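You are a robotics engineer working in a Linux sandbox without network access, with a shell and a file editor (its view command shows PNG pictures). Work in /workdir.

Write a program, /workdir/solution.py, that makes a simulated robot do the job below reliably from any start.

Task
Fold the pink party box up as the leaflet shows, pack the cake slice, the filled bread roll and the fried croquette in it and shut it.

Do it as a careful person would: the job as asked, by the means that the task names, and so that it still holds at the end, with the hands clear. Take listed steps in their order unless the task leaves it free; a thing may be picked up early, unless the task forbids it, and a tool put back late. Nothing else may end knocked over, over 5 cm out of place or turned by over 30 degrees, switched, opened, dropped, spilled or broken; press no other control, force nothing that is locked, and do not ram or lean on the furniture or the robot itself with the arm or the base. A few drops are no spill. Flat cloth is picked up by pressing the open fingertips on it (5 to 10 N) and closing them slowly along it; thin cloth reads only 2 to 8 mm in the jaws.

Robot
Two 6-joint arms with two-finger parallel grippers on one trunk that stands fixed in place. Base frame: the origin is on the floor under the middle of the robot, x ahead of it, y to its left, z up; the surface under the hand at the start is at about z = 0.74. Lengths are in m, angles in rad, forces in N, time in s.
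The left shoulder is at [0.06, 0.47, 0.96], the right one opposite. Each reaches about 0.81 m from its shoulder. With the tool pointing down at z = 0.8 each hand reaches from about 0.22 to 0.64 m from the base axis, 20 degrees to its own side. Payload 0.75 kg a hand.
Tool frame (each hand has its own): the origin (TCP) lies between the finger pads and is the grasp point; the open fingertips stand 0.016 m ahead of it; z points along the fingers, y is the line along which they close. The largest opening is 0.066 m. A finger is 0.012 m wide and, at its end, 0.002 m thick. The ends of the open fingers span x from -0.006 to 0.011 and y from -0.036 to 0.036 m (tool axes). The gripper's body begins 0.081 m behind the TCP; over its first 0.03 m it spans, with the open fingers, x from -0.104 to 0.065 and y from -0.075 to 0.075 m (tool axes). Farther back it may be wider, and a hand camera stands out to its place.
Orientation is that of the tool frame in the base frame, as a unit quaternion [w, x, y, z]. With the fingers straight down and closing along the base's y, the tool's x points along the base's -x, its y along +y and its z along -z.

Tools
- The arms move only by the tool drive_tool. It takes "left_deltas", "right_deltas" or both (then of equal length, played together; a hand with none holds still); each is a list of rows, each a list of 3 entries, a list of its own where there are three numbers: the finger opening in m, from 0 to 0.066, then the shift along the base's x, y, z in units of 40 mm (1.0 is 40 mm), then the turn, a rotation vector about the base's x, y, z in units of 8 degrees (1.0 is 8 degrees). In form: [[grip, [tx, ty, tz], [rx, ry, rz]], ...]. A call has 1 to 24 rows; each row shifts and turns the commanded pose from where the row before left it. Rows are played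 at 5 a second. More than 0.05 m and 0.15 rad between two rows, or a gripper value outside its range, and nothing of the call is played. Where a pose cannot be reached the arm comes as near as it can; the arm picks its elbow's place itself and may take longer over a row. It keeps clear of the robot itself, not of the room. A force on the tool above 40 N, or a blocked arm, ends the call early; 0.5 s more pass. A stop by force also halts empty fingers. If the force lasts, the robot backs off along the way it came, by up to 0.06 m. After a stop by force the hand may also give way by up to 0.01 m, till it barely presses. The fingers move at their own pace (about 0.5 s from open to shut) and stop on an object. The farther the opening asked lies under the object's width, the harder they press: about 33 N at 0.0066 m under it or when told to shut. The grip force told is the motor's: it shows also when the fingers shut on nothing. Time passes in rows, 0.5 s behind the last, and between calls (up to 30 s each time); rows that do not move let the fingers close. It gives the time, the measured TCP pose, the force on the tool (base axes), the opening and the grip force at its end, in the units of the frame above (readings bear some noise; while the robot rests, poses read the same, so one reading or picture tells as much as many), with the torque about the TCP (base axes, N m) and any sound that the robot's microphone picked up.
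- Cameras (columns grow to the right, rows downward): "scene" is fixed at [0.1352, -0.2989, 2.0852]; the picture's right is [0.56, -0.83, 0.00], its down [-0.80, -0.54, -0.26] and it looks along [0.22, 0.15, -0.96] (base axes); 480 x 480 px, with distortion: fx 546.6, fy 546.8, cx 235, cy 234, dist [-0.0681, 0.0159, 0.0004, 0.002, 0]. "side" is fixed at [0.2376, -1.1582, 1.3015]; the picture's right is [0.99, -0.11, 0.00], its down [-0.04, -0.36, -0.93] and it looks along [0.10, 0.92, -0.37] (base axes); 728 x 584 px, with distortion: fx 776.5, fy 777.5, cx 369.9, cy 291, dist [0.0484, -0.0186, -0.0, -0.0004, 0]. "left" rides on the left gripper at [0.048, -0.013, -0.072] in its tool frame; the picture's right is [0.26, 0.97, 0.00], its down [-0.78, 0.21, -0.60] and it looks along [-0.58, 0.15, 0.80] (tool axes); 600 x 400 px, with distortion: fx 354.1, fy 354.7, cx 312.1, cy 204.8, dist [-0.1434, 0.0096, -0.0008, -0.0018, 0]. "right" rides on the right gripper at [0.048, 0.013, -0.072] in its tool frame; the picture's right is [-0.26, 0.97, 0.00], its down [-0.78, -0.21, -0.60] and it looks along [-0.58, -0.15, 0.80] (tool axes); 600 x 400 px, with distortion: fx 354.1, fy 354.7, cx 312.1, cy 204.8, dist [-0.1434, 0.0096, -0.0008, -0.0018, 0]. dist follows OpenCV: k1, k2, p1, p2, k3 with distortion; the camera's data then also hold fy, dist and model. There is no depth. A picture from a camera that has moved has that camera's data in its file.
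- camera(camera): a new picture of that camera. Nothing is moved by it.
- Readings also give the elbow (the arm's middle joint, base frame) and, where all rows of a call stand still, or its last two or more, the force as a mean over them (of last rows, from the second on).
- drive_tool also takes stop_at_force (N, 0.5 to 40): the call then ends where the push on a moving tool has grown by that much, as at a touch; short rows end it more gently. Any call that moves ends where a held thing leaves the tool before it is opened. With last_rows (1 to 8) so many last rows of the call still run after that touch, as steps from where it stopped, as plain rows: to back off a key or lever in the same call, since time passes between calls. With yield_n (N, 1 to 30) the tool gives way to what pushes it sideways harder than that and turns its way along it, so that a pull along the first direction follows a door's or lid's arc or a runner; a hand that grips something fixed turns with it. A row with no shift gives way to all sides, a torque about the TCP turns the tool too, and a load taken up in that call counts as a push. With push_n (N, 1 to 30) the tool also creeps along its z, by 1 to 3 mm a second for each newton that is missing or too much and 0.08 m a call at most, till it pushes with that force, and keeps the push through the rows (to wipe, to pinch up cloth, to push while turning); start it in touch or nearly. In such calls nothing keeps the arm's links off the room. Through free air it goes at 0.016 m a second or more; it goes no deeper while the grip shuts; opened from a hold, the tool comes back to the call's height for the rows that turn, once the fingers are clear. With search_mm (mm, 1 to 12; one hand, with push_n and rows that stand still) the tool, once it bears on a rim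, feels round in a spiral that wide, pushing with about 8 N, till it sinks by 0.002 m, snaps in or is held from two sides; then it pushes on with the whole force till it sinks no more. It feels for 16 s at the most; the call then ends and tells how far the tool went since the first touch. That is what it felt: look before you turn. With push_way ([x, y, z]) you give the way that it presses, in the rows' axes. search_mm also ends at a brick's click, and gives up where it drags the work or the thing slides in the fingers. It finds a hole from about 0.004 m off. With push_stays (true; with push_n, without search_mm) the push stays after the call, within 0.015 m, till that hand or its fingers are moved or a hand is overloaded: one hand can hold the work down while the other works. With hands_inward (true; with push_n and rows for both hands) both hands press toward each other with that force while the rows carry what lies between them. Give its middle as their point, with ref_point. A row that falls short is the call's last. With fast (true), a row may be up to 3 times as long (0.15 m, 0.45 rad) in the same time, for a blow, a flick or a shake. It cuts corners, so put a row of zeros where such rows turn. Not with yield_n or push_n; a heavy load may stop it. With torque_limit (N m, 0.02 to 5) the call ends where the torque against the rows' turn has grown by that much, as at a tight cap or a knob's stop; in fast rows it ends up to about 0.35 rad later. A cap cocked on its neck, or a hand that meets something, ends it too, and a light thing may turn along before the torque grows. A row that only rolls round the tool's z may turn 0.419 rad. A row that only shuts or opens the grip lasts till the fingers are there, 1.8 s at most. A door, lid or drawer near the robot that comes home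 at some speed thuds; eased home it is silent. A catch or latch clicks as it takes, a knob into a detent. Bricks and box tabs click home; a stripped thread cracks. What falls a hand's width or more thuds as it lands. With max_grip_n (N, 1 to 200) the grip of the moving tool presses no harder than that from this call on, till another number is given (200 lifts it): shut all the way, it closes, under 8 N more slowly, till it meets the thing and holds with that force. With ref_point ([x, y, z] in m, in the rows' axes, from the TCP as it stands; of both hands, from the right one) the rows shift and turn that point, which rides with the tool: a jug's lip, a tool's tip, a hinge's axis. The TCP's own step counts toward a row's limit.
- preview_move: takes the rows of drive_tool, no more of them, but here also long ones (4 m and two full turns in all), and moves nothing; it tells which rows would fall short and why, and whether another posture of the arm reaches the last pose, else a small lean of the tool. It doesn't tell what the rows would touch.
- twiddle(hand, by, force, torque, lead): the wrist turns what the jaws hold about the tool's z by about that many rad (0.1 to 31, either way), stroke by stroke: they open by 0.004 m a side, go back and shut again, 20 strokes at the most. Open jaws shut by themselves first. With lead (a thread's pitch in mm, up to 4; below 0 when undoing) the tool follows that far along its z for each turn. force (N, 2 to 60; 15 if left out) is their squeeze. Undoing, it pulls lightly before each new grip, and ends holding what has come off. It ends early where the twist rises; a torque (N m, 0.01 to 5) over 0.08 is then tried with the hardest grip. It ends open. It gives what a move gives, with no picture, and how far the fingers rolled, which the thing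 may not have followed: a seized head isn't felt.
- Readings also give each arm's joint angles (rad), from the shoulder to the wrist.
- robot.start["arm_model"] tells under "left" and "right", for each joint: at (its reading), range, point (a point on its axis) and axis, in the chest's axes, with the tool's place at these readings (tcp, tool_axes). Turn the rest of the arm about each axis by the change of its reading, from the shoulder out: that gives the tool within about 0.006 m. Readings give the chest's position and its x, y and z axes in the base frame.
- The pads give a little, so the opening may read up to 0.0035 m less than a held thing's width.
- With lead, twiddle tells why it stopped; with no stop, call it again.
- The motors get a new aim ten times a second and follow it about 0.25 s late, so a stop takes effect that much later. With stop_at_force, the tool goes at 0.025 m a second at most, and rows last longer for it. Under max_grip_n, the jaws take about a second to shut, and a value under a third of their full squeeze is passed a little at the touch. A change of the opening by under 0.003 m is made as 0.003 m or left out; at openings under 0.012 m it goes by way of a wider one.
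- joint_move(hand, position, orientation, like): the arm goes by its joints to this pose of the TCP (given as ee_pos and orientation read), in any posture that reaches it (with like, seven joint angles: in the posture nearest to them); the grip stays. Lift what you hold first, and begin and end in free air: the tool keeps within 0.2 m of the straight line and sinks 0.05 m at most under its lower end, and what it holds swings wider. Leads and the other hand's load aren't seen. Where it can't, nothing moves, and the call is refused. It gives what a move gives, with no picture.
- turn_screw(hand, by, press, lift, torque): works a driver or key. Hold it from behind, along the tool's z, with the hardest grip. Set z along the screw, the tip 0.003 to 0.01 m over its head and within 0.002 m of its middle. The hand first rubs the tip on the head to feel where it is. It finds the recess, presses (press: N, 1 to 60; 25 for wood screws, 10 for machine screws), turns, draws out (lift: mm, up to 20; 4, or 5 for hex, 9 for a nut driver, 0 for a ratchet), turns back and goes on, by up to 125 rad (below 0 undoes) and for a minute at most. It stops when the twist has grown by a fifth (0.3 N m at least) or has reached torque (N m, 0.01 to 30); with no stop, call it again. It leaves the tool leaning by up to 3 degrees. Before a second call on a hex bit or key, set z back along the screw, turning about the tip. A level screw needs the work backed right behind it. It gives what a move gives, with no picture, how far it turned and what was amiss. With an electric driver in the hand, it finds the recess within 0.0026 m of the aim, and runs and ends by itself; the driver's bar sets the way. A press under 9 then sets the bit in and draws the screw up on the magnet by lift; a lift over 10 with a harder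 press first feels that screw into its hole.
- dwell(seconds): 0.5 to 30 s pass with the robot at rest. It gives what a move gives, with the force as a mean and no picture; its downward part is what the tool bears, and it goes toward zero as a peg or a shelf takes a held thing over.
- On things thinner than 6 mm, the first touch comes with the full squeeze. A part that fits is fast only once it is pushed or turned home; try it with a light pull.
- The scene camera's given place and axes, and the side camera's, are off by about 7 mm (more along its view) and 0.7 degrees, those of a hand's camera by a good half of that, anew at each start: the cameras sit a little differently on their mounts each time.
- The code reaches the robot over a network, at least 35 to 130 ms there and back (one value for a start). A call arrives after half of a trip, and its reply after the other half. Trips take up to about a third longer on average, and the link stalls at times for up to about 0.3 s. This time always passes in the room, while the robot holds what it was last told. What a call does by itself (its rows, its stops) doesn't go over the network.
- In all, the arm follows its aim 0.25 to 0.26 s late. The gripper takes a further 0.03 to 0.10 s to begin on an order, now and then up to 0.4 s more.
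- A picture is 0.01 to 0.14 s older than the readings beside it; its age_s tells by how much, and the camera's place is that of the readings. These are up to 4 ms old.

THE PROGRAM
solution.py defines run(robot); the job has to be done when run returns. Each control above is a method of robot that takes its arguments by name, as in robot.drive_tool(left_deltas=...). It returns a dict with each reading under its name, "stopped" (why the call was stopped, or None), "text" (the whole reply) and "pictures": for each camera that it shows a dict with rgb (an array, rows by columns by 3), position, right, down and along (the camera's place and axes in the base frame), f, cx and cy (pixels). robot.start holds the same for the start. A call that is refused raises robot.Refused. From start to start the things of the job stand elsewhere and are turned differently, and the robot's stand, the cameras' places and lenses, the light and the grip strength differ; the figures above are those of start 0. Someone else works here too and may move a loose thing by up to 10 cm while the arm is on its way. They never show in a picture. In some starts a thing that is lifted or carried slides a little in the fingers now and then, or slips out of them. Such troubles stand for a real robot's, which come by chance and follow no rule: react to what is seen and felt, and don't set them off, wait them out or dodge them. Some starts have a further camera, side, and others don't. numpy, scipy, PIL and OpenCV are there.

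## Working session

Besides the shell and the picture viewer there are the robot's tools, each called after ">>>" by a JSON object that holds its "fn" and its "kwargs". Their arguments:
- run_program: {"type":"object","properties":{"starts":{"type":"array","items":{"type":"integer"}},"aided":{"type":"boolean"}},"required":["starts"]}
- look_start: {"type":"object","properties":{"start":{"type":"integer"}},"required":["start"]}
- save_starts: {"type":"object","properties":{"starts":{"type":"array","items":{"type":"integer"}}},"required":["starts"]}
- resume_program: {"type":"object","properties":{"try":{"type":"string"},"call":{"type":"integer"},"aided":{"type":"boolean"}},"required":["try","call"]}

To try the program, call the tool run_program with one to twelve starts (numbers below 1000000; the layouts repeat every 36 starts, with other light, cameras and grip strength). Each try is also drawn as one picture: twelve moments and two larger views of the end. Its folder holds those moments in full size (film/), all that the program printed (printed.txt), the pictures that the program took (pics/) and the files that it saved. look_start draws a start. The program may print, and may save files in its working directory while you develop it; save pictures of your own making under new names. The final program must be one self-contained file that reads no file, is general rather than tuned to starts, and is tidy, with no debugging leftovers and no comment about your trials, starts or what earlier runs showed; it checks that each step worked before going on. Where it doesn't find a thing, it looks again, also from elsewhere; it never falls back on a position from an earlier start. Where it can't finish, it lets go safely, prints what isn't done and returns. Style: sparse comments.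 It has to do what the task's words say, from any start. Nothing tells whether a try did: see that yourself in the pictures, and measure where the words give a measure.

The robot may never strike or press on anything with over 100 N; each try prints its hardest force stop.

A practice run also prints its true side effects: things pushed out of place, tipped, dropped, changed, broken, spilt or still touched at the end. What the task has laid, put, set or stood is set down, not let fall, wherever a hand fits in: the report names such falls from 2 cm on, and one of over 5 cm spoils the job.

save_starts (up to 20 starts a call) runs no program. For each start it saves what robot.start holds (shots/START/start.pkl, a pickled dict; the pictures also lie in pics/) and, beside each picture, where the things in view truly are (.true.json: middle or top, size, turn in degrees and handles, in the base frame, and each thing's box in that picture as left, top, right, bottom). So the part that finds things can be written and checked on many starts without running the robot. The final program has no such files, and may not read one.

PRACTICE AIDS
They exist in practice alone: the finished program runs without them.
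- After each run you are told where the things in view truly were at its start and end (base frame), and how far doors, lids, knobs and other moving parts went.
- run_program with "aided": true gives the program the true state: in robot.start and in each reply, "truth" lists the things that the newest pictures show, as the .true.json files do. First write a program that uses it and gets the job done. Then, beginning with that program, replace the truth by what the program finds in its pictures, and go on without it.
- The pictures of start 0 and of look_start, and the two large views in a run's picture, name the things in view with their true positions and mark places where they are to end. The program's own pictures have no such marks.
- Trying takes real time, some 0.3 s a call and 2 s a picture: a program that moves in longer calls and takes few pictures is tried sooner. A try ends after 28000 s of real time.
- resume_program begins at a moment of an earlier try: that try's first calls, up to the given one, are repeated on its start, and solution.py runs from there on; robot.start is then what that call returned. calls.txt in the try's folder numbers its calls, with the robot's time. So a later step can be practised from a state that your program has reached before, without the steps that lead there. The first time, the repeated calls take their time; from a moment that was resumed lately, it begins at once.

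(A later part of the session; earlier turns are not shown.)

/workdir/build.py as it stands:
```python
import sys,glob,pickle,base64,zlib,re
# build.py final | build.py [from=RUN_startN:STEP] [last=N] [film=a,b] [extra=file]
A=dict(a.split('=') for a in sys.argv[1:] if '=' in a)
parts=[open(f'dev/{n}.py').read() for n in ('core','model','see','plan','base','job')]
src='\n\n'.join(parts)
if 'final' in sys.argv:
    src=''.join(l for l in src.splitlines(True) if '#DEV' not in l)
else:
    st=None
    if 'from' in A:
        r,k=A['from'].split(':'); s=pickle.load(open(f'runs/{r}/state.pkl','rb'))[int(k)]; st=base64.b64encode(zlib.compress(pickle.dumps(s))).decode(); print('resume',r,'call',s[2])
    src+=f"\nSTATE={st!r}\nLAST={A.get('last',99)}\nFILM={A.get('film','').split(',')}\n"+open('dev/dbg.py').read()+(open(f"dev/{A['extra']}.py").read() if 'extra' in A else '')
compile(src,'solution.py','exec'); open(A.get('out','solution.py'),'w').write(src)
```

```bash
cd /workdir && cat dev/core.py dev/dbg.py
```

```text
"""Folds the party box, packs the three foods and shuts it.

The box is tracked as a model of hinged panels that is fitted to the pictures. Each step is planned on that model,
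done with one hand holding and one working, and looked at before the next one begins.
"""
import copy
from contextlib import suppress
from functools import partial
from itertools import product

import cv2
import numpy as np
from scipy.spatial import ConvexHull
from scipy.spatial.transform import Rotation as Rot

D = np.pi / 180
X, _, Z = np.eye(3)
TABLE = 740.0            # all lengths are in mm
TIP = np.array([2.7, 0, 16.3])      # the point between the fingertips, in the tool frame
OPEN = 66.0


class Trouble(Exception):
    """A step went wrong in a way that another try may mend."""


def unit(v):
    v = np.asarray(v, float)
    return v / np.linalg.norm(v)


def rot(axis, deg):
    x, y, z = unit(axis)
    k = np.array([[0, -z, y], [z, 0, -x], [-y, x, 0]])
    return np.eye(3) + np.sin(deg * D) * k + (1 - np.cos(deg * D)) * k @ k


def rotvec(R):
    return Rot.from_matrix(R).as_rotvec()


def turn(v):
    return Rot.from_rotvec(v).as_matrix()


def frame(z, y):
    z = unit(z)
    y = unit(y - z * (y @ z))
    return np.column_stack([np.cross(y, z), y, z])


def sin(deg):
    return np.sin(deg * D)


def cos(deg):
    return np.cos(deg * D)


def wrap(deg):
    return (deg + 180) % 360 - 180


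JOINTS = [0, 1, 3, 4, 5, 6]


class Kinematics:
    """Six joints to the point between the fingertips, and back."""

    def __init__(self, model, chest):
        self.at = np.array(model['at'])[JOINTS]
        self.range = np.array(model['range'])[JOINTS]
        self.points = (np.array(model['point'])[JOINTS] + chest) * 1000
        self.axes = np.array([unit(a) for a in np.array(model['axis'])[JOINTS]])
        u, _, v = np.linalg.svd(np.array(model['tool_axes']).T)
        self.R = u @ v
        self.tip = (np.array(model['tcp']) + chest) * 1000 + self.R @ TIP
        self.shoulder, elbow, wrist = self.points[[1, 2, 4]]
        self.upper, self.fore = np.linalg.norm(elbow - self.shoulder), np.linalg.norm(wrist - elbow)
        self.hand = self.R.T @ (self.tip - wrist)
        self.angles = self.arm_angles(wrist)

    def forward(self, q):
        R, t, A, P = np.eye(3), np.zeros(3), [], []
        for axis, point, Ri in zip(self.axes, self.points, turn(self.axes * (q - self.at)[:, None])):
            A.append(R @ axis)
            P.append(R @ point + t)
            t, R = t + R @ (point - Ri @ point), R @ Ri
        p = R @ self.tip + t
        return p, R @ self.R, np.vstack([np.cross(A, p - np.array(P)).T, np.transpose(A)])

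    def reach(self, p, R):
        return np.linalg.norm(p - R @ self.hand - self.shoulder)

    def arm_angles(self, wrist):
        d = wrist - self.shoulder
        a, b, c = self.upper, self.fore, min(np.linalg.norm(d), self.upper + self.fore - 1)
        rise = np.arctan2(d[2], np.hypot(d[0], d[1])) + np.arccos((a * a + c * c - b * b) / (2 * a * c))
        bend = np.arccos((a * a + b * b - c * c) / (2 * a * b))
        return np.array([np.arctan2(d[1], d[0]) * self.axes[0, 2], -rise, -bend])

    def inverse(self, p, R, near=None):
        q = self.at.copy()
        q[:3] += self.arm_angles(p - R @ self.hand) - self.angles
        q[3:] = 0
        _, R0, J = self.forward(q)
        roll, pitch, last = J[3:, 3:].T
        B = frame(roll, pitch)
        a, b, c = Rot.from_matrix(B.T @ R @ R0.T @ B).as_euler('ZYZ')
        options = [np.array([a, b, c]), np.array([a + np.pi, -b, c + np.pi])]
        goal = np.zeros(3) if near is None else near[3:]
        options = [goal + (o * [1, 1, np.sign(roll @ last)] - goal + np.pi) % (2 * np.pi) - np.pi for o in options]
        q[3:] = options[0] if near is None else min(options, key=lambda o: np.abs(o - goal).sum())
        for _ in range(2):
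            p1, R1, J = self.forward(q)
            J[:3] /= 1000
            step = J.T @ np.linalg.solve(J @ J.T + 1e-5 * np.eye(6), np.r_[(p - p1) / 1000, rotvec(R @ R1.T)])
            q += np.clip(step, -0.02, 0.02)
        return q


class Arm:
    """Turns wanted fingertip poses and forces into rows, allowing for the joints' sag and friction."""
    FRICTION = np.array([[1.8, 2, 8.3, 2.5, 2, 5], [0.006, 0.021, 0, 0, 0, 0]]) * 1e-3      # at no reach, and per mm
    SAG = np.array([0, 63, 0, 0, 40, 0]) * 1e-6
    STIFFNESS = np.array([97, 230, 300, 50, 160, 20]) * 1e3
    TRIM = np.array([0.85, 0.6, 0.55, 0.8, 0.6, 0.75])

    def __init__(self, start, name):
        self.name = name
        self.kin = Kinematics(start['arm_model'][name], np.array(start['chest position']))
        self.side = np.sign(self.kin.shoulder[1])
        self.offset, self.limits = np.zeros(6), self.kin.range.T       # offset: true joint angles less the read ones
        self.bias, self.slack, self.friction = np.zeros((3, 6))
        self.read(start)
        self.grip, self.holding = min(OPEN, self.width), False
        self.resync(True)

    def read(self, reply):
        w, x, y, z = reply[self.name + '_orientation']
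        R = Rot.from_quat([x, y, z, w]).as_matrix()
        tip = np.array(reply[self.name + '_ee_pos']) * 1000 + R @ TIP
        self.q = self.kin.inverse(tip, R, np.array(reply[self.name + '_joint angles'])[JOINTS]) + self.offset
        self.tip, self.R, _ = self.kin.forward(self.q)
        self.width = reply[self.name + '_grip_width'] * 1000

    def commanded(self, q, J):
        return self.kin.forward(q + self.SAG * J[2] - self.bias - self.offset + self.friction * self.slack)[:2]

    def resync(self, free):
        """Tell the commanded pose from the measured one, which is exact only at rest in free air."""
        self.aim_q, self.loaded_q, self.push, self.synced = self.q.copy(), self.q.copy(), np.zeros(3), free
        self.command = self.commanded(self.q, self.kin.forward(self.q)[2])

    def correct(self, offset):
        change, self.offset = offset - self.offset, offset.copy()
        self.limits = self.kin.range.T + [np.maximum(offset, 0), np.minimum(offset, 0)]
        self.q, self.aim_q, self.loaded_q = self.q + change, self.aim_q + change, self.loaded_q + change
        self.tip, self.R, _ = self.kin.forward(self.q)

    def learn(self, most=22):
        """At rest in free air, the error that is left trims later moves."""
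        if not self.synced:
            self.bias = np.zeros(6)
            self.resync(True)
        elif np.linalg.norm(self.tip - self.aim()[0]) > most:
            self.synced = False
            raise Trouble(f'the {self.name} hand is held up')
        change = np.clip(self.bias + (self.q - self.aim_q) * self.TRIM, -2.5 * D, 2.5 * D) - self.bias
        self.bias, self.aim_q, self.loaded_q = self.bias + change, self.aim_q + change, self.loaded_q + change

    def aim(self):
        return self.kin.forward(self.aim_q)[:2]

    def above(self, p, R, height):
        """The point over p at that height or more, drawn in as far as the arm's reach asks."""
        p = np.r_[p[:2], max(p[2], TABLE + height)]
        return p + unit((self.kin.shoulder - p) * [1, 1, 0]) * max(self.kin.reach(p, R) - 594, 0) * 1.1

    def upright(self, p, R, rest, near):
        """The joints at the rest pose, with the hand stood up from this pose without a spin."""
        q, tilt = self.kin.inverse(p, R, near), np.cross(R[:, 2], -Z)
        for t in (0.25, 0.5, 0.75, 1):
            q = self.kin.inverse(p + (rest - p) * t, turn(tilt / np.sinc(np.arccos(min(-R[2, 2], 1)) / np.pi) * t) @ R, q)
        return np.clip(q, self.limits[0] + 0.3, self.limits[1] - 0.3)

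    def row(self, p, R, grip, push):
        q = np.clip(self.kin.inverse(p, R, self.aim_q), self.limits[0] + 0.03, self.limits[1] - 0.03)
        J = self.kin.forward(q)[2]
        loaded = q + push @ J[:3] / self.STIFFNESS
        self.slack = np.clip(self.slack + (loaded - self.loaded_q) / 0.002, -1, 1)
        self.aim_q, self.loaded_q, self.grip, self.push = q, loaded, grip, push
        self.friction = [1, abs(J[2, 1])] @ self.FRICTION
        (p0, R0), (p1, R1) = self.command, self.commanded(loaded, J)
        shift, spin = p1 - p0 - (R1 - R0) @ TIP, rotvec(R1 @ R0.T)
        k = max(1, np.linalg.norm(shift) / 49.5, np.linalg.norm(spin) / 0.149)
        shift, R1 = np.round(shift / k, 1), turn(spin / k) @ R0      # the robot keeps its aim in tenths of a mm
        self.command = p0 + shift + (R1 - R0) @ TIP, R1
        return [float(np.clip(grip, 0, OPEN)) / 1000, list(shift / 40), list(spin / k / (8 * D))]


def at(p=None, R=None, grip=None, push=(0, 0, 0), step=None):
    """A waypoint; what is None stays as it was. step is the longest shift of a row on the way there."""
    return p, R, grip, np.array(push, float), step


class Motion:
    def __init__(self, robot, start):
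        self.robot, self.clicks = robot, 0
        self.arms = self.left, self.right = Arm(start, 'left'), Arm(start, 'right')

    def go(self, ways, step=30, hold=0, free=False, **options):
        """Play waypoints, {arm: [...]}, in step, then rest for hold rows. free: the move ends without touching."""
        now = {a: (*a.aim(), a.grip, a.push) for a in ways}
        rows = {a: [] for a in ways}
        for i in range(max(map(len, ways.values()))):
            goal, n = dict(now), 1
            for a, way in ways.items():
                if i < len(way):
                    p, R, _, push = now[a]
                    *goal[a], longest = [old if new is None else new for new, old in zip(way[i], (*now[a], step))]
                    p1, R1, _, push1 = goal[a]
                    n = max(n, np.linalg.norm(p1 - p) / longest, np.linalg.norm(rotvec(R1 @ R.T)) / (7.5 * D),
                            np.linalg.norm(push1 - push) / 5)
            n = int(np.ceil(n - 1e-3))
            for a in ways:
                (p, R, grip, push), (p1, R1, grip1, push1) = now[a], goal[a]
                spin = rotvec(R1 @ R.T)
                rows[a] += [a.row(p + (p1 - p) * t, turn(spin * t) @ R, grip + (grip1 - grip) * t, push + (push1 - push) * t)
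                            for t in np.arange(1, n + 1) / n]
            now = goal
        for a in ways:
            rows[a] += [[rows[a][-1][0], [0, 0, 0], [0, 0, 0]]] * hold
        for part in np.array_split(np.arange(len(rows[a])), -(-len(rows[a]) // 24)):
            self.drive({a: rows[a][part[0]:part[-1] + 1] for a in ways}, **options)
        for a in ways if free else ():
            a.learn()

    def drive(self, rows, **options):
        try:
            reply = self.robot.drive_tool(**{a.name + '_deltas': rows[a] for a in rows}, **options)
            for a in self.arms:
                a.read(reply)
        except self.robot.Refused as refusal:
            reply = {'stopped': None, 'text': f'out of reach: {refusal}'}
        self.clicks += reply['text'].count('click')
        if reply['stopped'] or 'out of reach' in reply['text']:
            for a in self.arms if reply['stopped'] else rows:
                a.resync(False)
            raise Trouble(reply['stopped'] or 'a pose is out of reach')

    def shut(self, arm, force):
        arm.holding = True
        self.go({arm: [at(grip=0)]}, hold=7, max_grip_n=force)

    def open(self, arm, grip):
        self.go({arm: [at(grip=grip)]}, hold=3, max_grip_n=200)
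        arm.holding = False

    def let_go(self):
        """Open the hands that hold something, and draw both back along their fingers."""
        for arm in self.arms:
            if arm.holding or 2 < arm.width < 22:
                self.open(arm, min(arm.width + 22, OPEN))
        back = {arm: arm.tip - arm.R[:, 2] * min(TABLE + 90 - arm.tip[2], 70) for arm in self.arms if arm.tip[2] < TABLE + 85}
        if back:
            self.go({arm: [at(arm.tip, arm.R), at(arm.above(p, arm.R, 0))] for arm, p in back.items()}, step=20)

    def travel(self, goals, height):
        """Free move, {arm: (p, R, grip)}: up to that height, by way of the arm's upright rest pose, and down to p."""
        ways, spins = {}, {}
        for a, (p, R, grip) in goals.items():
            rest = np.array([370, 225 * a.side, TABLE + max(height, 120)])
            p0, R0 = a.aim()
            spins[a] = a.upright(p0, R0, rest, a.aim_q), a.upright(p, R, rest, None)
            ways[a] = ([at(a.above(p0, R0, height), step=25), at(rest, a.kin.forward(spins[a][0])[1])],
                       [at(a.above(p, R, height), R, grip), at(p, step=25)])
        n = 1 + int(max(abs(q1 - q0).max() for q0, q1 in spins.values()) / 1.5)
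        for a, (q0, q1) in spins.items():
            ways[a] = ways[a][0] + [at(R=a.kin.forward(q)[1]) for q in np.linspace(q0, q1, n + 1)[1:]] + ways[a][1]
        self.go(ways, step=40, free=True)
import pickle, base64, sys, zlib, time, traceback
np.set_printoptions(precision=1,suppress=True,linewidth=200)
NAMES={'front':'front wall','top':'wall top','inner':'inner wall','back':'back wall','lid':'lid','flap':'lid flap'}
for s_,n_ in((-1,'left'),(1,'right')):
    NAMES.update({('side',s_):n_+' side',('wing',s_):n_+' lid wing',('ear',s_,1):n_+' back ear',('ear',s_,-1):n_+' front ear'})
SHORT={k:''.join(w[0] for w in v.split()) if v!='lid' else 'lid' for k,v in NAMES.items()}
class Spy:
    def __init__(s,robot): s.robot=robot; s.n=0; s.T={}; s.cur={}; s.Refused=robot.Refused; s.last=None; s.side=False
    def note(s,r):
        s.n+=1; s.cur={t['name'].replace('pink party box ','').replace('pink party ',''):t for t in r.get('truth',[])}; s.T.update(s.cur); s.last=r; return r
    def camera(s,**k): return s.note(s.robot.camera(**k))
    def drive_tool(s,**k):
        try: r=s.note(s.robot.drive_tool(**k))
        except s.Refused: s.n+=1; raise
        extra=[l for l in r['text'].split('\n') if l and not l.startswith(('time','left_','right_','chest','left joints','right joints'))]
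        extra=[l for l in extra if not l.startswith('stops so far')]
        if extra: print(f'#{s.n} !!',*extra)
        return r
class Dev(Job):
    shown={}; saved=[]
    def truth(s):
        T=s.robot.cur; o=''
        for k,n in NAMES.items():
            if n in T and abs(s.shown.get(n,0)-T[n]['now'])>=2: s.shown[n]=T[n]['now']; o+=f" {SHORT[k]}={T[n]['now']:.0f}"
        if 'box' in T:
            b=T['box']; t=f" box={b['centre'][0]*1000:.0f},{b['centre'][1]*1000:.0f},{b['yaw']:.0f}"+(f" t{b['tilt']}" if b['tilt'] else '')+(f" z{b['centre'][2]*1000-741:.0f}" if b['centre'][2]>0.7435 else '')
            if t!=s.shown.get('box'): o+=t; s.shown['box']=t
        return o
    def go(s,ways,**k):
        f=sys._getframe(1); name=f.f_code.co_name
        goal={a:next((w[0] for w in way[::-1] if w[0] is not None),a.aim()[0]) for a,way in ways.items()}
        super().go(ways,**k)
        if name!='travel':
            print(f"  #{s.robot.n} {name}",*[f"{a.name[0]}:e={np.round(a.tip-goal[a]).astype(int)} F={np.round(s.robot.last[a.name+'_wrist_force']).astype(int)} g={a.width:.0f}" for a in ways],'|'+s.truth())
            if name in FILM and s.robot.side: s.robot.camera(camera='side')
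    moves=[]
    def drive(s,rows,**k):
        super().drive(rows,**k); f=sys._getframe(1); L=f.f_locals
        if L['part'][-1]==len(L['rows'][L['a']])-1:
            for a in rows: s.moves.append(dict(n=s.robot.n,arm=a.name,by=sys._getframe(3).f_code.co_name,free=L['free'],hold=L['hold'],aim=a.aim_q.copy(),q=a.q.copy(),slack=a.slack.copy(),F=a.friction.copy(),push=a.push.copy(),bias=a.bias.copy(),last=np.array([r[1] for r in rows[a][-3:]])*40,J=a.kin.forward(a.q)[2]))
    def picture(s,arm=None):
        p=super().picture(arm); p.n=s.robot.n; return p
    def explain(s,pictures,shift):
        before=copy.deepcopy((s.estimate,s.outcomes)); r=super().explain(pictures,shift); T=s.robot.T; b=s.box
        s.saved.append(dict(before=before,shift=shift,pics=[(p.n,p.name,getattr(p,'q',None)) for p in pictures],T=copy.deepcopy(T),white=s.white,by=sys._getframe(1).f_code.co_name))
        o=f"#{s.robot.n} {sys._getframe(1).f_code.co_name} "+' '.join(f'{a}/{d}' for _,a,d,_ in s.fits)+f" at {b.c[0]:.0f},{b.c[1]:.0f},{b.yaw:.0f}"
        if 'box' in T: o+=f" err {np.r_[b.c[:2]-np.array(T['box']['centre'][:2])*1000,wrap(b.yaw-T['box']['yaw'])]}"
        for k,v in s.angles.items():
            t=T.get(NAMES[k],{}).get('now')
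            if k not in LEAVES and (any(k in x for x in before[1]) or t is not None and abs(t-v)>8): o+=f" {SHORT[k]}~{v:.0f}"+(f"({t:.0f})" if t is not None else '')
        print(o,'|'+s.truth()); return r
    def inspect(s,*a):
        Estimate.scores.clear(); super().inspect(*a); T=s.robot.T
        if Estimate.scores: print('  leaves',*[f"{SHORT[k]}={v[0]}({T.get(NAMES[k],{}).get('now',999):.0f})"+(f'?{v[1]}/{v[2]}' if v[1]<0.7 or v[1]-v[2]<0.2 else '') for k,v in Estimate.scores.items()])
    def calibrate(s):
        super().calibrate(); E=s.estimate
        print('cal',*[f'{n} mount {E.x[E.CAMERA[n]][:3]}+-{np.sqrt(E.P.diagonal()[E.CAMERA[n]][:3])} dq {E.x[E.OFFSET[n]]/D}' for n in E.OFFSET])
    def food(s,f):
        t=[v for n,v in s.robot.T.items() if f.kind in n]
        return f"{f.kind[:4]} {f.centre[:2].round()}"+(f" err {f.centre[:2]-np.array(t[0]['centre'][:2])*1000} {(np.arctan2(f.axis[1],f.axis[0])/D-t[0]['yaw']+90)%180-90:.0f} t{t[0]['tilt']}" if t else '')
    def find_foods(s):
        super().find_foods(); print('table',s.table.near,s.table.right,'foods',*map(s.food,s.foods.values()))
    def carry(s,kind,*a):
        super().carry(kind,*a); print('carried',s.food(s.foods[kind]),'in box axes',((s.foods[kind].centre-s.box.c)@s.box.R)[:2])
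    def spot(s,arm,kind,near):
        old=s.foods[kind]; super().spot(arm,kind,near)
        if sys._getframe(1).f_code.co_name=='carry' and arm.tip[2]<TABLE+55: print('close',s.food(s.foods[kind]),'shift',(s.foods[kind].centre-old.centre)[:2],'z',arm.R[:2,2].round(1))
    def note(s,what,pose,margin,hands):
        if what=='drag' and sys._getframe(2).f_code.co_name=='<genexpr>': return
        if what=='carry': print('grasp',s.food(s.foods[pose.kind]))
        print(what,np.round(np.r_[pose.c[:2],pose.yaw]) if isinstance(pose,Pose) else pose and pose.centre[:2].round(),f'm={margin:.0f}',
              *[f"{o.arm.name[0]}:{o.margin:.0f}({o.why}) c={o.cost:.0f} z={o.R[:2,2].round(1)} b={-o.R[:2,0].round(1)} {getattr(o,'spot',o.line)}" for o in hands if o])
def run(robot):
    spy=Spy(robot); first=0; real=sys.stdout; sys.stdout=open('log.txt','w')
    if STATE:
        d,first,spy.n,spy.T,spy.side=pickle.loads(zlib.decompress(base64.b64decode(STATE))); job=Dev.__new__(Dev); thaw(job,d); job.robot=spy
    else:
        job=Dev(spy,robot.start); spy.side='side' in robot.start['pictures']
    steps=job.steps(); states={}
    try:
        for i in range(first,min(len(steps),LAST)):
            states[i]=(freeze(job),i,spy.n,copy.deepcopy(spy.T),spy.side); print(f'=== step {i} {steps[i][0]} from call {spy.n} cpu {time.process_time():.0f}')
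            if not job.see_through(*steps[i][1:]): print('NOT DONE',steps[i][0]); break
        else:
            states[i+1]=(freeze(job),i+1,spy.n,copy.deepcopy(spy.T),spy.side); print('DONE at call',spy.n)
    except SystemExit: pass
    except Exception: traceback.print_exc(file=sys.stdout); print('CRASH')
    pickle.dump(states,open('state.pkl','wb')); pickle.dump(job.moves,open('moves.pkl','wb')); sys.stdout.close(); sys.stdout=real; step=''; L=open('log.txt').read().split('\n'); out=[]
    for l in L:
        if l.startswith('==='): step=l.split()[2]
        elif l.startswith(('trying','while','NOT','DONE')): out.append(step+' '+l[:70])
        elif l=='CRASH': out+=L[L.index(l)-4:L.index(l)]
    print('\n'.join(out[:4]+out[4:][-4:]),'cpu',round(time.process_time()))
    for r in job.saved: r['before']=(r['before'][0].x,r['before'][0].P,r['before'][1])
    pickle.dump((job.saved,{k:robot.start[k] for k in robot.start if k not in('pictures',)}),open('looks.pkl','wb'))
def freeze(j):
    def d(o): return {k:v for k,v in o.__dict__.items() if k not in('kin','debug')}
    return copy.deepcopy(dict(job={k:v for k,v in j.__dict__.items() if k in('clicks','white','outcomes','locked')},arms=[(d(a),d(a.kin)) for a in j.arms],est=d(j.estimate),table=j.table and d(j.table),foods={k:d(f) for k,f in j.foods.items()}))
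def thaw(j,s):
    def mk(c,d): o=c.__new__(c); o.__dict__.update(d); return o
    j.__dict__.update(s['job']); j.arms=j.left,j.right=[mk(Arm,dict({'holding':False},**a,kin=mk(Kinematics,k))) for a,k in s['arms']]
    j.estimate=mk(Estimate,s['est']); j.table=s['table'] and mk(Table,s['table']); j.attempt=0; j.locked=getattr(j,'locked',False)
    if hasattr(j.table,'leaflet'): f=j.table.leaflet[j.table.leaflet[:,0].argmin()]; j.table.faces=np.array([f[:2]]*3); j.table.bounds=np.full(3,24-f[2])
    j.seen={k:(mk(Food,f),j.box) for k,f in s['foods'].items()}
```

```bash
cd /workdir && python3 build.py && ls -la solution.py
```

```text
-rw-r--r-- 1 agent agent 98303 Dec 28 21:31 solution.py
```

>>> {"fn": "run_program", "kwargs": {"starts": [143,154,155], "aided": true}}

```text
start 143: the program ran to its end; ended at 1168 s after 501 calls; force stops 0; side effects: none; picture: runs/116_start143/film.png
truly, at the start (base frame, m): pink party box middle [0.44, 0.063, 0.741], turned 15.0 degrees; cake slice middle [0.307, -0.374, 0.754], turned -177.0 degrees; pink party box inside top [0.439, 0.065, 0.743], turned 15.0 degrees; filled bread roll middle [0.394, -0.287, 0.754], turned -2.0 degrees; fried croquette middle [0.474, -0.214, 0.75], turned -74.0 degrees; pink party box left side middle [0.333, 0.035, 0.741], turned to -0.0 degrees (shut 90.0, open 0.0); pink party box left back ear middle [0.309, 0.124, 0.741], turned to 0.0 degrees (shut 90.0, open 0.0); pink party box left front ear middle [0.357, -0.055, 0.741], turned to -0.0 degrees (shut 90.0, open 0.0); pink party box back wall middle [0.415, 0.156, 0.741], turned to -0.0 degrees (shut 90.0, open 0.0); pink party box front wall middle [0.465, -0.029, 0.741], turned to -0.0 degrees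 (shut 90.0, open 0.0); pink party box left lid wing middle [0.296, 0.221, 0.741], turned to 0.0 degrees (shut 90.0, open 0.0); pink party box wall top middle [0.473, -0.061, 0.741], turned to -0.0 degrees (shut 90.0, open 0.0); pink party box inner wall middle [0.481, -0.092, 0.741], turned to -0.0 degrees (shut 90.0, open 0.0); pink party box lid middle [0.392, 0.243, 0.741], turned to -0.0 degrees (shut 90.0, open 0.0); pink party box right side middle [0.547, 0.092, 0.741], turned to -0.0 degrees (shut 90.0, open 0.0); pink party box right back ear middle [0.523, 0.181, 0.741], turned to 0.0 degrees (shut 90.0, open 0.0)
truly, at the end (base frame, m): pink party box middle [0.395, 0.011, 0.741], turned 0.0 degrees; cake slice middle [0.421, 0.001, 0.757], turned -180.0 degrees; pink party box inside top [0.395, 0.012, 0.743], turned 0.0 degrees; filled bread roll middle [0.354, 0.008, 0.757], turned -7.0 degrees; fried croquette middle [0.398, 0.052, 0.753], turned -1.0 degrees; pink party box wall top middle [0.394, -0.053, 0.8], turned to 89.6 degrees (shut 90.0, open 0.0); pink party box left front ear middle [0.343, -0.053, 0.77], turned to 89.6 degrees (shut 90.0, open 0.0); pink party box front wall middle [0.394, -0.056, 0.771], turned to 89.5 degrees (shut 90.0, open 0.0); pink party box inner wall middle [0.395, -0.049, 0.771], turned to 89.7 degrees (shut 90.0, open 0.0); pink party box lid flap middle [0.395, -0.045, 0.769], turned to 85.2 degrees (shut 90.0, open 0.0); pink party box left side middle [0.313, 0.011, 0.771], turned to 90.2 degrees (shut 90.0, open 0.0); pink party box left lid wing middle [0.318, 0.016, 0.775], turned to 91.0 degrees (shut 90.0, open 0.0); pink party box lid middle [0.395, 0.018, 0.797], turned to 94.6 degrees (shut 90.0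, open 0.0); pink party box right front ear middle [0.446, -0.053, 0.77], turned to 89.6 degrees (shut 90.0, open 0.0); pink party box left back ear middle [0.343, 0.074, 0.77], turned to 89.5 degrees (shut 90.0, open 0.0); pink party box back wall middle [0.395, 0.078, 0.771], turned to 88.0 degrees (shut 90.0, open 0.0)
truly, parts that move: pink party box left side turns from 90 (shut) to 0 (open) degrees: -0 at the start, -0 to 160.7 on the way, 90.2 at the end; pink party box left back ear turns from 90 (shut) to 0 (open) degrees: 0 at the start, -76.9 to 161 on the way, 89.5 at the end; pink party box left front ear turns from 90 (shut) to 0 (open) degrees: -0 at the start, -77 to 159.1 on the way, 89.6 at the end; pink party box back wall turns from 90 (shut) to 0 (open) degrees: -0 at the start, -0.7 to 90.5 on the way, 88 at the end; pink party box front wall turns from 90 (shut) to 0 (open) degrees: -0 at the start, -0 to 90.5 on the way, 89.5 at the end; pink party box left lid wing turns from 90 (shut) to 0 (open) degrees: 0 at the start, 0 to 172 on the way, 91 at the end; pink party box wall top turns from 90 (shut) to 0 (open) degrees: -0 at the start, -0.1 to 97.3 on the way, 89.6 at the end; pink party box inner wall turns from 90 (shut) to 0 (open) degrees: -0 at the start, -0 to 112.3 on the way, 89.7 at the end
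17 DONE at call 501 cpu 238

start 154: the program ran to its end; ended at 1157 s after 501 calls; force stops 0; side effects: none; picture: runs/116_start154/film.png
truly, at the start (base frame, m): pink party box middle [0.509, 0.27, 0.741], turned -27.0 degrees; cake slice middle [0.323, -0.122, 0.754], turned -94.0 degrees; pink party box inside top [0.51, 0.272, 0.743], turned -27.0 degrees; filled bread roll middle [0.503, -0.162, 0.754], turned -5.0 degrees; fried croquette middle [0.549, -0.072, 0.75], turned 54.0 degrees; pink party box left back ear middle [0.452, 0.403, 0.741], turned to 0.0 degrees (shut 90.0, open 0.0); pink party box left side middle [0.41, 0.32, 0.741], turned to -0.0 degrees (shut 90.0, open 0.0); pink party box back wall middle [0.552, 0.356, 0.741], turned to -0.0 degrees (shut 90.0, open 0.0); pink party box left lid wing middle [0.506, 0.484, 0.741], turned to 0.0 degrees (shut 90.0, open 0.0); pink party box left front ear middle [0.369, 0.237, 0.741], turned to -0.0 degrees (shut 90.0, open 0.0); pink party box lid middle [0.592, 0.437, 0.741], turned to -0.0 degrees (shut 90.0, open 0.0); pink party box front wall middle [0.466, 0.185, 0.741], turned to -0.0 degrees (shut 90.0, open 0.0); pink party box right back ear middle [0.649, 0.304, 0.741], turned to 0.0 degrees (shut 90.0, open 0.0); pink party box right side middle [0.608, 0.221, 0.741], turned to -0.0 degrees (shut 90.0, open 0.0); pink party box wall top middle [0.452, 0.156, 0.741], turned to -0.0 degrees (shut 90.0, open 0.0); pink party box right lid wing middle [0.682, 0.396, 0.741], turned to 0.0 degrees (shut 90.0, open 0.0)
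truly, at the end (base frame, m): pink party box middle [0.384, 0.006, 0.741], turned -2.0 degrees; cake slice middle [0.414, -0.001, 0.757], turned 178.0 degrees; pink party box inside top [0.384, 0.008, 0.743], turned -2.0 degrees; filled bread roll middle [0.338, 0.008, 0.757], turned -9.0 degrees; fried croquette middle [0.389, 0.044, 0.753], turned 179.0 degrees; pink party box wall top middle [0.382, -0.058, 0.8], turned to 89.2 degrees (shut 90.0, open 0.0); pink party box left front ear middle [0.331, -0.056, 0.77], turned to 89.6 degrees (shut 90.0, open 0.0); pink party box front wall middle [0.382, -0.061, 0.771], turned to 89.5 degrees (shut 90.0, open 0.0); pink party box inner wall middle [0.383, -0.054, 0.771], turned to 90.1 degrees (shut 90.0, open 0.0); pink party box lid flap middle [0.383, -0.049, 0.768], turned to 84.8 degrees (shut 90.0, open 0.0); pink party box left side middle [0.303, 0.008, 0.771], turned to 90.8 degrees (shut 90.0, open 0.0); pink party box left lid wing middle [0.308, 0.013, 0.775], turned to 90.7 degrees (shut 90.0, open 0.0); pink party box right front ear middle [0.434, -0.059, 0.77], turned to 89.6 degrees (shut 90.0, open 0.0); pink party box lid middle [0.385, 0.013, 0.796], turned to 95.0 degrees (shut 90.0, open 0.0); pink party box left back ear middle [0.335, 0.071, 0.77], turned to 89.5 degrees (shut 90.0, open 0.0); pink party box back wall middle [0.386, 0.073, 0.771], turned to 88.0 degrees (shut 90.0, open 0.0)
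truly, parts that move: pink party box left back ear turns from 90 (shut) to 0 (open) degrees: 0 at the start, -77.9 to 170.1 on the way, 89.5 at the end; pink party box left side turns from 90 (shut) to 0 (open) degrees: -0 at the start, -0 to 160.9 on the way, 90.8 at the end; pink party box back wall turns from 90 (shut) to 0 (open) degrees: -0 at the start, -1 to 90.6 on the way, 88 at the end; pink party box left lid wing turns from 90 (shut) to 0 (open) degrees: 0 at the start, 0 to 172 on the way, 90.7 at the end; pink party box left front ear turns from 90 (shut) to 0 (open) degrees: -0 at the start, -77.9 to 157.6 on the way, 89.6 at the end; pink party box lid turns from 90 (shut) to 0 (open) degrees: -0 at the start, -0.3 to 95.1 on the way, 95 at the end; pink party box front wall turns from 90 (shut) to 0 (open) degrees: -0 at the start, -0 to 90.5 on the way, 89.5 at the end; pink party box right back ear turns from 90 (shut) to 0 (open) degrees: 0 at the start, -76.5 to 168.9 on the way, 89.5 at the end
17 DONE at call 501 cpu 264

start 155: the program ran to its end; ended at 1210 s after 529 calls; force stops 0; side effects: none; picture: runs/116_start155/film.png
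truly, at the start (base frame, m): pink party box middle [0.364, 0.063, 0.741], turned 30.0 degrees; cake slice middle [0.473, -0.237, 0.754], turned -56.0 degrees; pink party box inside top [0.363, 0.064, 0.743], turned 30.0 degrees; filled bread roll middle [0.383, -0.184, 0.754], turned -20.0 degrees; fried croquette middle [0.287, -0.167, 0.75], turned 98.0 degrees; pink party box left back ear middle [0.222, 0.088, 0.741], turned to 0.0 degrees (shut 90.0, open 0.0); pink party box left side middle [0.268, 0.008, 0.741], turned to -0.0 degrees (shut 90.0, open 0.0); pink party box back wall middle [0.316, 0.146, 0.741], turned to -0.0 degrees (shut 90.0, open 0.0); pink party box left lid wing middle [0.184, 0.178, 0.741], turned to 0.0 degrees (shut 90.0, open 0.0); pink party box lid middle [0.271, 0.225, 0.741], turned to -0.0 degrees (shut 90.0, open 0.0); pink party box left front ear middle [0.314, -0.072, 0.741], turned to -0.0 degrees (shut 90.0, open 0.0); pink party box front wall middle [0.411, -0.02, 0.741], turned to -0.0 degrees (shut 90.0, open 0.0); pink party box right back ear middle [0.414, 0.198, 0.741], turned to 0.0 degrees (shut 90.0, open 0.0); pink party box right side middle [0.46, 0.118, 0.741], turned to -0.0 degrees (shut 90.0, open 0.0); pink party box inner wall middle [0.443, -0.076, 0.741], turned to -0.0 degrees (shut 90.0, open 0.0); pink party box wall top middle [0.427, -0.048, 0.741], turned to -0.0 degrees (shut 90.0, open 0.0)
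truly, at the end (base frame, m): pink party box middle [0.387, 0.004, 0.741], turned -1.0 degrees; cake slice middle [0.41, -0.001, 0.757], turned -2.0 degrees; pink party box inside top [0.387, 0.006, 0.743], turned -1.0 degrees; filled bread roll middle [0.347, 0.003, 0.757], turned -20.0 degrees; fried croquette middle [0.391, 0.044, 0.753], turned -2.0 degrees; pink party box wall top middle [0.385, -0.059, 0.799], turned to 93.9 degrees (shut 90.0, open 0.0); pink party box left front ear middle [0.333, -0.058, 0.77], turned to 89.6 degrees (shut 90.0, open 0.0); pink party box front wall middle [0.385, -0.063, 0.771], turned to 89.5 degrees (shut 90.0, open 0.0); pink party box inner wall middle [0.385, -0.055, 0.77], turned to 85.4 degrees (shut 90.0, open 0.0); pink party box lid flap middle [0.386, -0.051, 0.768], turned to 84.8 degrees (shut 90.0, open 0.0); pink party box left side middle [0.305, 0.006, 0.771], turned to 90.2 degrees (shut 90.0, open 0.0); pink party box left lid wing middle [0.311, 0.011, 0.775], turned to 91.4 degrees (shut 90.0, open 0.0); pink party box right front ear middle [0.437, -0.06, 0.77], turned to 89.6 degrees (shut 90.0, open 0.0); pink party box lid middle [0.387, 0.011, 0.796], turned to 95.0 degrees (shut 90.0, open 0.0); pink party box left back ear middle [0.336, 0.069, 0.77], turned to 89.8 degrees (shut 90.0, open 0.0); pink party box back wall middle [0.388, 0.072, 0.771], turned to 88.0 degrees (shut 90.0, open 0.0)
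truly, parts that move: pink party box left back ear turns from 90 (shut) to 0 (open) degrees: 0 at the start, -77.5 to 167.3 on the way, 89.8 at the end; pink party box left side turns from 90 (shut) to 0 (open) degrees: -0 at the start, -0 to 160.9 on the way, 90.2 at the end; pink party box back wall turns from 90 (shut) to 0 (open) degrees: -0 at the start, -0.8 to 90.5 on the way, 88 at the end; pink party box left lid wing turns from 90 (shut) to 0 (open) degrees: 0 at the start, 0 to 172 on the way, 91.4 at the end; pink party box lid turns from 90 (shut) to 0 (open) degrees: -0 at the start, -0.4 to 95 on the way, 95 at the end; pink party box left front ear turns from 90 (shut) to 0 (open) degrees: -0 at the start, -77.6 to 159.7 on the way, 89.6 at the end; pink party box front wall turns from 90 (shut) to 0 (open) degrees: -0 at the start, -0 to 90.6 on the way, 89.5 at the end; pink party box right back ear turns from 90 (shut) to 0 (open) degrees: 0 at the start, -76.3 to 169.8 on the way, 89.5 at the end
17 DONE at call 529 cpu 262
```

```bash
cd /workdir && python3 build.py final && grep -c DEV solution.py; awk 'length>128' solution.py | wc -l; wc -l solution.py; cp solution.py old/final_117.py; rm -rf old/dev_117; mkdir old/dev_117; cp dev/{core,model,see,plan,base,job}.py old/dev_117/; grep -n "truth\|open(\|pickle" solution.py | grep -v "self.open\|def open"
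```

```text
0
0
1696 solution.py
```

>>> {"fn": "run_program", "kwargs": {"starts": [156,157,158,159,160,161,162,163,164,165,166,167]}}

```text
start 156: the program ran to its end; ended at 1178 s after 515 calls; force stops 0; side effects: none; picture: runs/117_start156/film.png
truly, at the start (base frame, m): pink party box middle [0.329, 0.137, 0.741], turned -19.0 degrees; cake slice middle [0.303, -0.178, 0.754], turned 148.0 degrees; pink party box inside top [0.33, 0.138, 0.743], turned -19.0 degrees; filled bread roll middle [0.547, -0.056, 0.754], turned -67.0 degrees; fried croquette middle [0.478, -0.228, 0.75], turned 40.0 degrees; pink party box front wall middle [0.298, 0.046, 0.741], turned to -0.0 degrees (shut 90.0, open 0.0); pink party box wall top middle [0.288, 0.015, 0.741], turned to -0.0 degrees (shut 90.0, open 0.0); pink party box inner wall middle [0.278, -0.015, 0.741], turned to -0.0 degrees (shut 90.0, open 0.0); pink party box left front ear middle [0.195, 0.085, 0.741], turned to -0.0 degrees (shut 90.0, open 0.0); pink party box left side middle [0.225, 0.172, 0.741], turned to -0.0 degrees (shut 90.0, open 0.0); pink party box right front ear middle [0.404, 0.013, 0.741], turned to -0.0 degrees (shut 90.0, open 0.0); pink party box right side middle [0.434, 0.101, 0.741], turned to -0.0 degrees (shut 90.0, open 0.0); pink party box back wall middle [0.36, 0.227, 0.741], turned to -0.0 degrees (shut 90.0, open 0.0); pink party box left back ear middle [0.255, 0.26, 0.741], turned to 0.0 degrees (shut 90.0, open 0.0); pink party box right back ear middle [0.464, 0.189, 0.741], turned to 0.0 degrees (shut 90.0, open 0.0); pink party box lid middle [0.389, 0.313, 0.741], turned to -0.0 degrees (shut 90.0, open 0.0)
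truly, at the end (base frame, m): pink party box middle [0.382, 0.004, 0.741], turned -1.0 degrees; cake slice middle [0.413, -0.006, 0.757], turned 179.0 degrees; pink party box inside top [0.382, 0.006, 0.743], turned -1.0 degrees; filled bread roll middle [0.346, 0.007, 0.757], turned 44.0 degrees; fried croquette middle [0.389, 0.041, 0.753], turned 1.0 degrees; pink party box wall top middle [0.382, -0.059, 0.799], turned to 93.9 degrees (shut 90.0, open 0.0); pink party box left front ear middle [0.33, -0.059, 0.77], turned to 89.6 degrees (shut 90.0, open 0.0); pink party box front wall middle [0.382, -0.063, 0.771], turned to 89.5 degrees (shut 90.0, open 0.0); pink party box inner wall middle [0.382, -0.055, 0.77], turned to 85.4 degrees (shut 90.0, open 0.0); pink party box lid flap middle [0.382, -0.051, 0.768], turned to 84.7 degrees (shut 90.0, open 0.0); pink party box left side middle [0.301, 0.005, 0.771], turned to 90.2 degrees (shut 90.0, open 0.0); pink party box left lid wing middle [0.306, 0.01, 0.775], turned to 92.0 degrees (shut 90.0, open 0.0); pink party box right front ear middle [0.433, -0.06, 0.77], turned to 89.6 degrees (shut 90.0, open 0.0); pink party box lid middle [0.382, 0.011, 0.796], turned to 95.0 degrees (shut 90.0, open 0.0); pink party box left back ear middle [0.331, 0.068, 0.77], turned to 89.5 degrees (shut 90.0, open 0.0); pink party box back wall middle [0.383, 0.072, 0.771], turned to 88.0 degrees (shut 90.0, open 0.0)
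truly, parts that move: pink party box front wall turns from 90 (shut) to 0 (open) degrees: -0 at the start, -0 to 90.6 on the way, 89.5 at the end; pink party box wall top turns from 90 (shut) to 0 (open) degrees: -0 at the start, -0 to 96.5 on the way, 93.9 at the end; pink party box inner wall turns from 90 (shut) to 0 (open) degrees: -0 at the start, -0 to 111.5 on the way, 85.4 at the end; pink party box left front ear turns from 90 (shut) to 0 (open) degrees: -0 at the start, -76.8 to 159.1 on the way, 89.6 at the end; pink party box left side turns from 90 (shut) to 0 (open) degrees: -0 at the start, -0 to 160.6 on the way, 90.2 at the end; pink party box right front ear turns from 90 (shut) to 0 (open) degrees: -0 at the start, -77.7 to 155.2 on the way, 89.6 at the end; pink party box right side turns from 90 (shut) to 0 (open) degrees: -0 at the start, -0 to 160.9 on the way, 90.4 at the end; pink party box back wall turns from 90 (shut) to 0 (open) degrees: -0 at the start, -0.5 to 90.5 on the way, 88 at the end

start 157: the program ran to its end; ended at 1223 s after 515 calls; force stops 0; side effects: none; picture: runs/117_start157/film.png
truly, at the start (base frame, m): pink party box middle [0.298, 0.002, 0.741], turned -8.0 degrees; cake slice middle [0.498, -0.076, 0.754], turned 99.0 degrees; pink party box inside top [0.298, 0.004, 0.743], turned -8.0 degrees; filled bread roll middle [0.272, -0.263, 0.754], turned 39.0 degrees; fried croquette middle [0.346, -0.31, 0.75], turned 86.0 degrees; pink party box back wall middle [0.312, 0.097, 0.741], turned to -0.0 degrees (shut 90.0, open 0.0); pink party box right side middle [0.408, -0.014, 0.741], turned to -0.0 degrees (shut 90.0, open 0.0); pink party box right back ear middle [0.421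, 0.078, 0.741], turned to 0.0 degrees (shut 90.0, open 0.0); pink party box front wall middle [0.285, -0.093, 0.741], turned to -0.0 degrees (shut 90.0, open 0.0); pink party box lid middle [0.325, 0.187, 0.741], turned to -0.0 degrees (shut 90.0, open 0.0); pink party box right front ear middle [0.394, -0.105, 0.741], turned to -0.0 degrees (shut 90.0, open 0.0); pink party box left side middle [0.189, 0.018, 0.741], turned to -0.0 degrees (shut 90.0, open 0.0); pink party box right lid wing middle [0.423, 0.176, 0.741], turned to 0.0 degrees (shut 90.0, open 0.0); pink party box left back ear middle [0.202, 0.11, 0.741], turned to 0.0 degrees (shut 90.0, open 0.0); pink party box wall top middle [0.28, -0.125, 0.741], turned to -0.0 degrees (shut 90.0, open 0.0); pink party box inner wall middle [0.275, -0.156, 0.741], turned to -0.0 degrees (shut 90.0, open 0.0)
truly, at the end (base frame, m): pink party box middle [0.371, 0.004, 0.741], turned -2.0 degrees; cake slice middle [0.4, -0.007, 0.757], turned 178.0 degrees; pink party box inside top [0.371, 0.006, 0.743], turned -2.0 degrees; filled bread roll middle [0.332, 0.003, 0.757], turned 39.0 degrees; fried croquette middle [0.374, 0.043, 0.753], turned -2.0 degrees; pink party box wall top middle [0.369, -0.06, 0.799], turned to 92.2 degrees (shut 90.0, open 0.0); pink party box left front ear middle [0.318, -0.058, 0.77], turned to 89.6 degrees (shut 90.0, open 0.0); pink party box front wall middle [0.369, -0.063, 0.771], turned to 89.5 degrees (shut 90.0, open 0.0); pink party box inner wall middle [0.37, -0.056, 0.771], turned to 87.1 degrees (shut 90.0, open 0.0); pink party box lid flap middle [0.37, -0.051, 0.768], turned to 84.7 degrees (shut 90.0, open 0.0); pink party box left side middle [0.29, 0.006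, 0.771], turned to 90.4 degrees (shut 90.0, open 0.0); pink party box left lid wing middle [0.295, 0.011, 0.775], turned to 92.0 degrees (shut 90.0, open 0.0); pink party box right front ear middle [0.421, -0.061, 0.77], turned to 89.6 degrees (shut 90.0, open 0.0); pink party box lid middle [0.371, 0.011, 0.796], turned to 95.0 degrees (shut 90.0, open 0.0); pink party box left back ear middle [0.321, 0.069, 0.77], turned to 89.6 degrees (shut 90.0, open 0.0); pink party box back wall middle [0.373, 0.072, 0.771], turned to 88.0 degrees (shut 90.0, open 0.0)
truly, parts that move: pink party box back wall turns from 90 (shut) to 0 (open) degrees: -0 at the start, -0.4 to 90.5 on the way, 88 at the end; pink party box right side turns from 90 (shut) to 0 (open) degrees: -0 at the start, -0 to 160.8 on the way, 90.6 at the end; pink party box right back ear turns from 90 (shut) to 0 (open) degrees: 0 at the start, -77.5 to 168.8 on the way, 89.5 at the end; pink party box front wall turns from 90 (shut) to 0 (open) degrees: -0 at the start, -0 to 90.5 on the way, 89.5 at the end; pink party box lid turns from 90 (shut) to 0 (open) degrees: -0 at the start, -0.4 to 95 on the way, 95 at the end; pink party box right front ear turns from 90 (shut) to 0 (open) degrees: -0 at the start, -77.5 to 155.4 on the way, 89.6 at the end; pink party box left side turns from 90 (shut) to 0 (open) degrees: -0 at the start, -0 to 161 on the way, 90.4 at the end; pink party box right lid wing turns from 90 (shut) to 0 (open) degrees: 0 at the start, 0 to 172 on the way, 100.3 at the end
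trying again: the bread roll is not where it should be

start 158: the program ran to its end; ended at 1172 s after 496 calls; force stops 0; side effects: none; picture: runs/117_start158/film.png
truly, at the start (base frame, m): pink party box middle [0.466, 0.001, 0.741], turned -12.0 degrees; cake slice middle [0.413, -0.314, 0.754], turned -78.0 degrees; pink party box inside top [0.466, 0.002, 0.743], turned -12.0 degrees; filled bread roll middle [0.321, -0.221, 0.754], turned 68.0 degrees; fried croquette middle [0.571, -0.281, 0.75], turned 63.0 degrees; pink party box left side middle [0.358, 0.024, 0.741], turned to -0.0 degrees (shut 90.0, open 0.0); pink party box left back ear middle [0.378, 0.115, 0.741], turned to 0.0 degrees (shut 90.0, open 0.0); pink party box left front ear middle [0.338, -0.066, 0.741], turned to -0.0 degrees (shut 90.0, open 0.0); pink party box back wall middle [0.486, 0.094, 0.741], turned to -0.0 degrees (shut 90.0, open 0.0); pink party box front wall middle [0.445, -0.093, 0.741], turned to -0.0 degrees (shut 90.0, open 0.0); pink party box left lid wing middle [0.411, 0.207, 0.741], turned to 0.0 degrees (shut 90.0, open 0.0); pink party box wall top middle [0.438, -0.125, 0.741], turned to -0.0 degrees (shut 90.0, open 0.0); pink party box lid middle [0.506, 0.182, 0.741], turned to -0.0 degrees (shut 90.0, open 0.0); pink party box inner wall middle [0.431, -0.156, 0.741], turned to -0.0 degrees (shut 90.0, open 0.0); pink party box right side middle [0.574, -0.023, 0.741], turned to -0.0 degrees (shut 90.0, open 0.0); pink party box right back ear middle [0.594, 0.067, 0.741], turned to 0.0 degrees (shut 90.0, open 0.0)
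truly, at the end (base frame, m): pink party box middle [0.387, 0.008, 0.741], turned -1.0 degrees; cake slice middle [0.417, -0.003, 0.757], turned -1.0 degrees; filled bread roll middle [0.346, 0.008, 0.757], turned 73.0 degrees; fried croquette middle [0.391, 0.044, 0.753], turned 2.0 degrees; pink party box wall top middle [0.387, -0.056, 0.8], turned to 89.5 degrees (shut 90.0, open 0.0); pink party box left front ear middle [0.335, -0.055, 0.77], turned to 89.6 degrees (shut 90.0, open 0.0); pink party box front wall middle [0.387, -0.059, 0.771], turned to 89.5 degrees (shut 90.0, open 0.0); pink party box inner wall middle [0.387, -0.052, 0.771], turned to 89.8 degrees (shut 90.0, open 0.0); pink party box lid flap middle [0.387, -0.047, 0.768], turned to 84.8 degrees (shut 90.0, open 0.0); pink party box left side middle [0.306, 0.009, 0.771], turned to 90.8 degrees (shut 90.0, open 0.0); pink party box left lid wing middle [0.311, 0.014, 0.775], turned to 91.0 degrees (shut 90.0, open 0.0); pink party box right front ear middle [0.439, -0.056, 0.77], turned to 89.6 degrees (shut 90.0, open 0.0); pink party box lid middle [0.388, 0.015, 0.796], turned to 95.0 degrees (shut 90.0, open 0.0); pink party box left back ear middle [0.337, 0.072, 0.77], turned to 90.1 degrees (shut 90.0, open 0.0); pink party box back wall middle [0.388, 0.075, 0.771], turned to 88.0 degrees (shut 90.0, open 0.0); pink party box right lid wing middle [0.461, 0.012, 0.775], turned to 100.3 degrees (shut 90.0, open 0.0)
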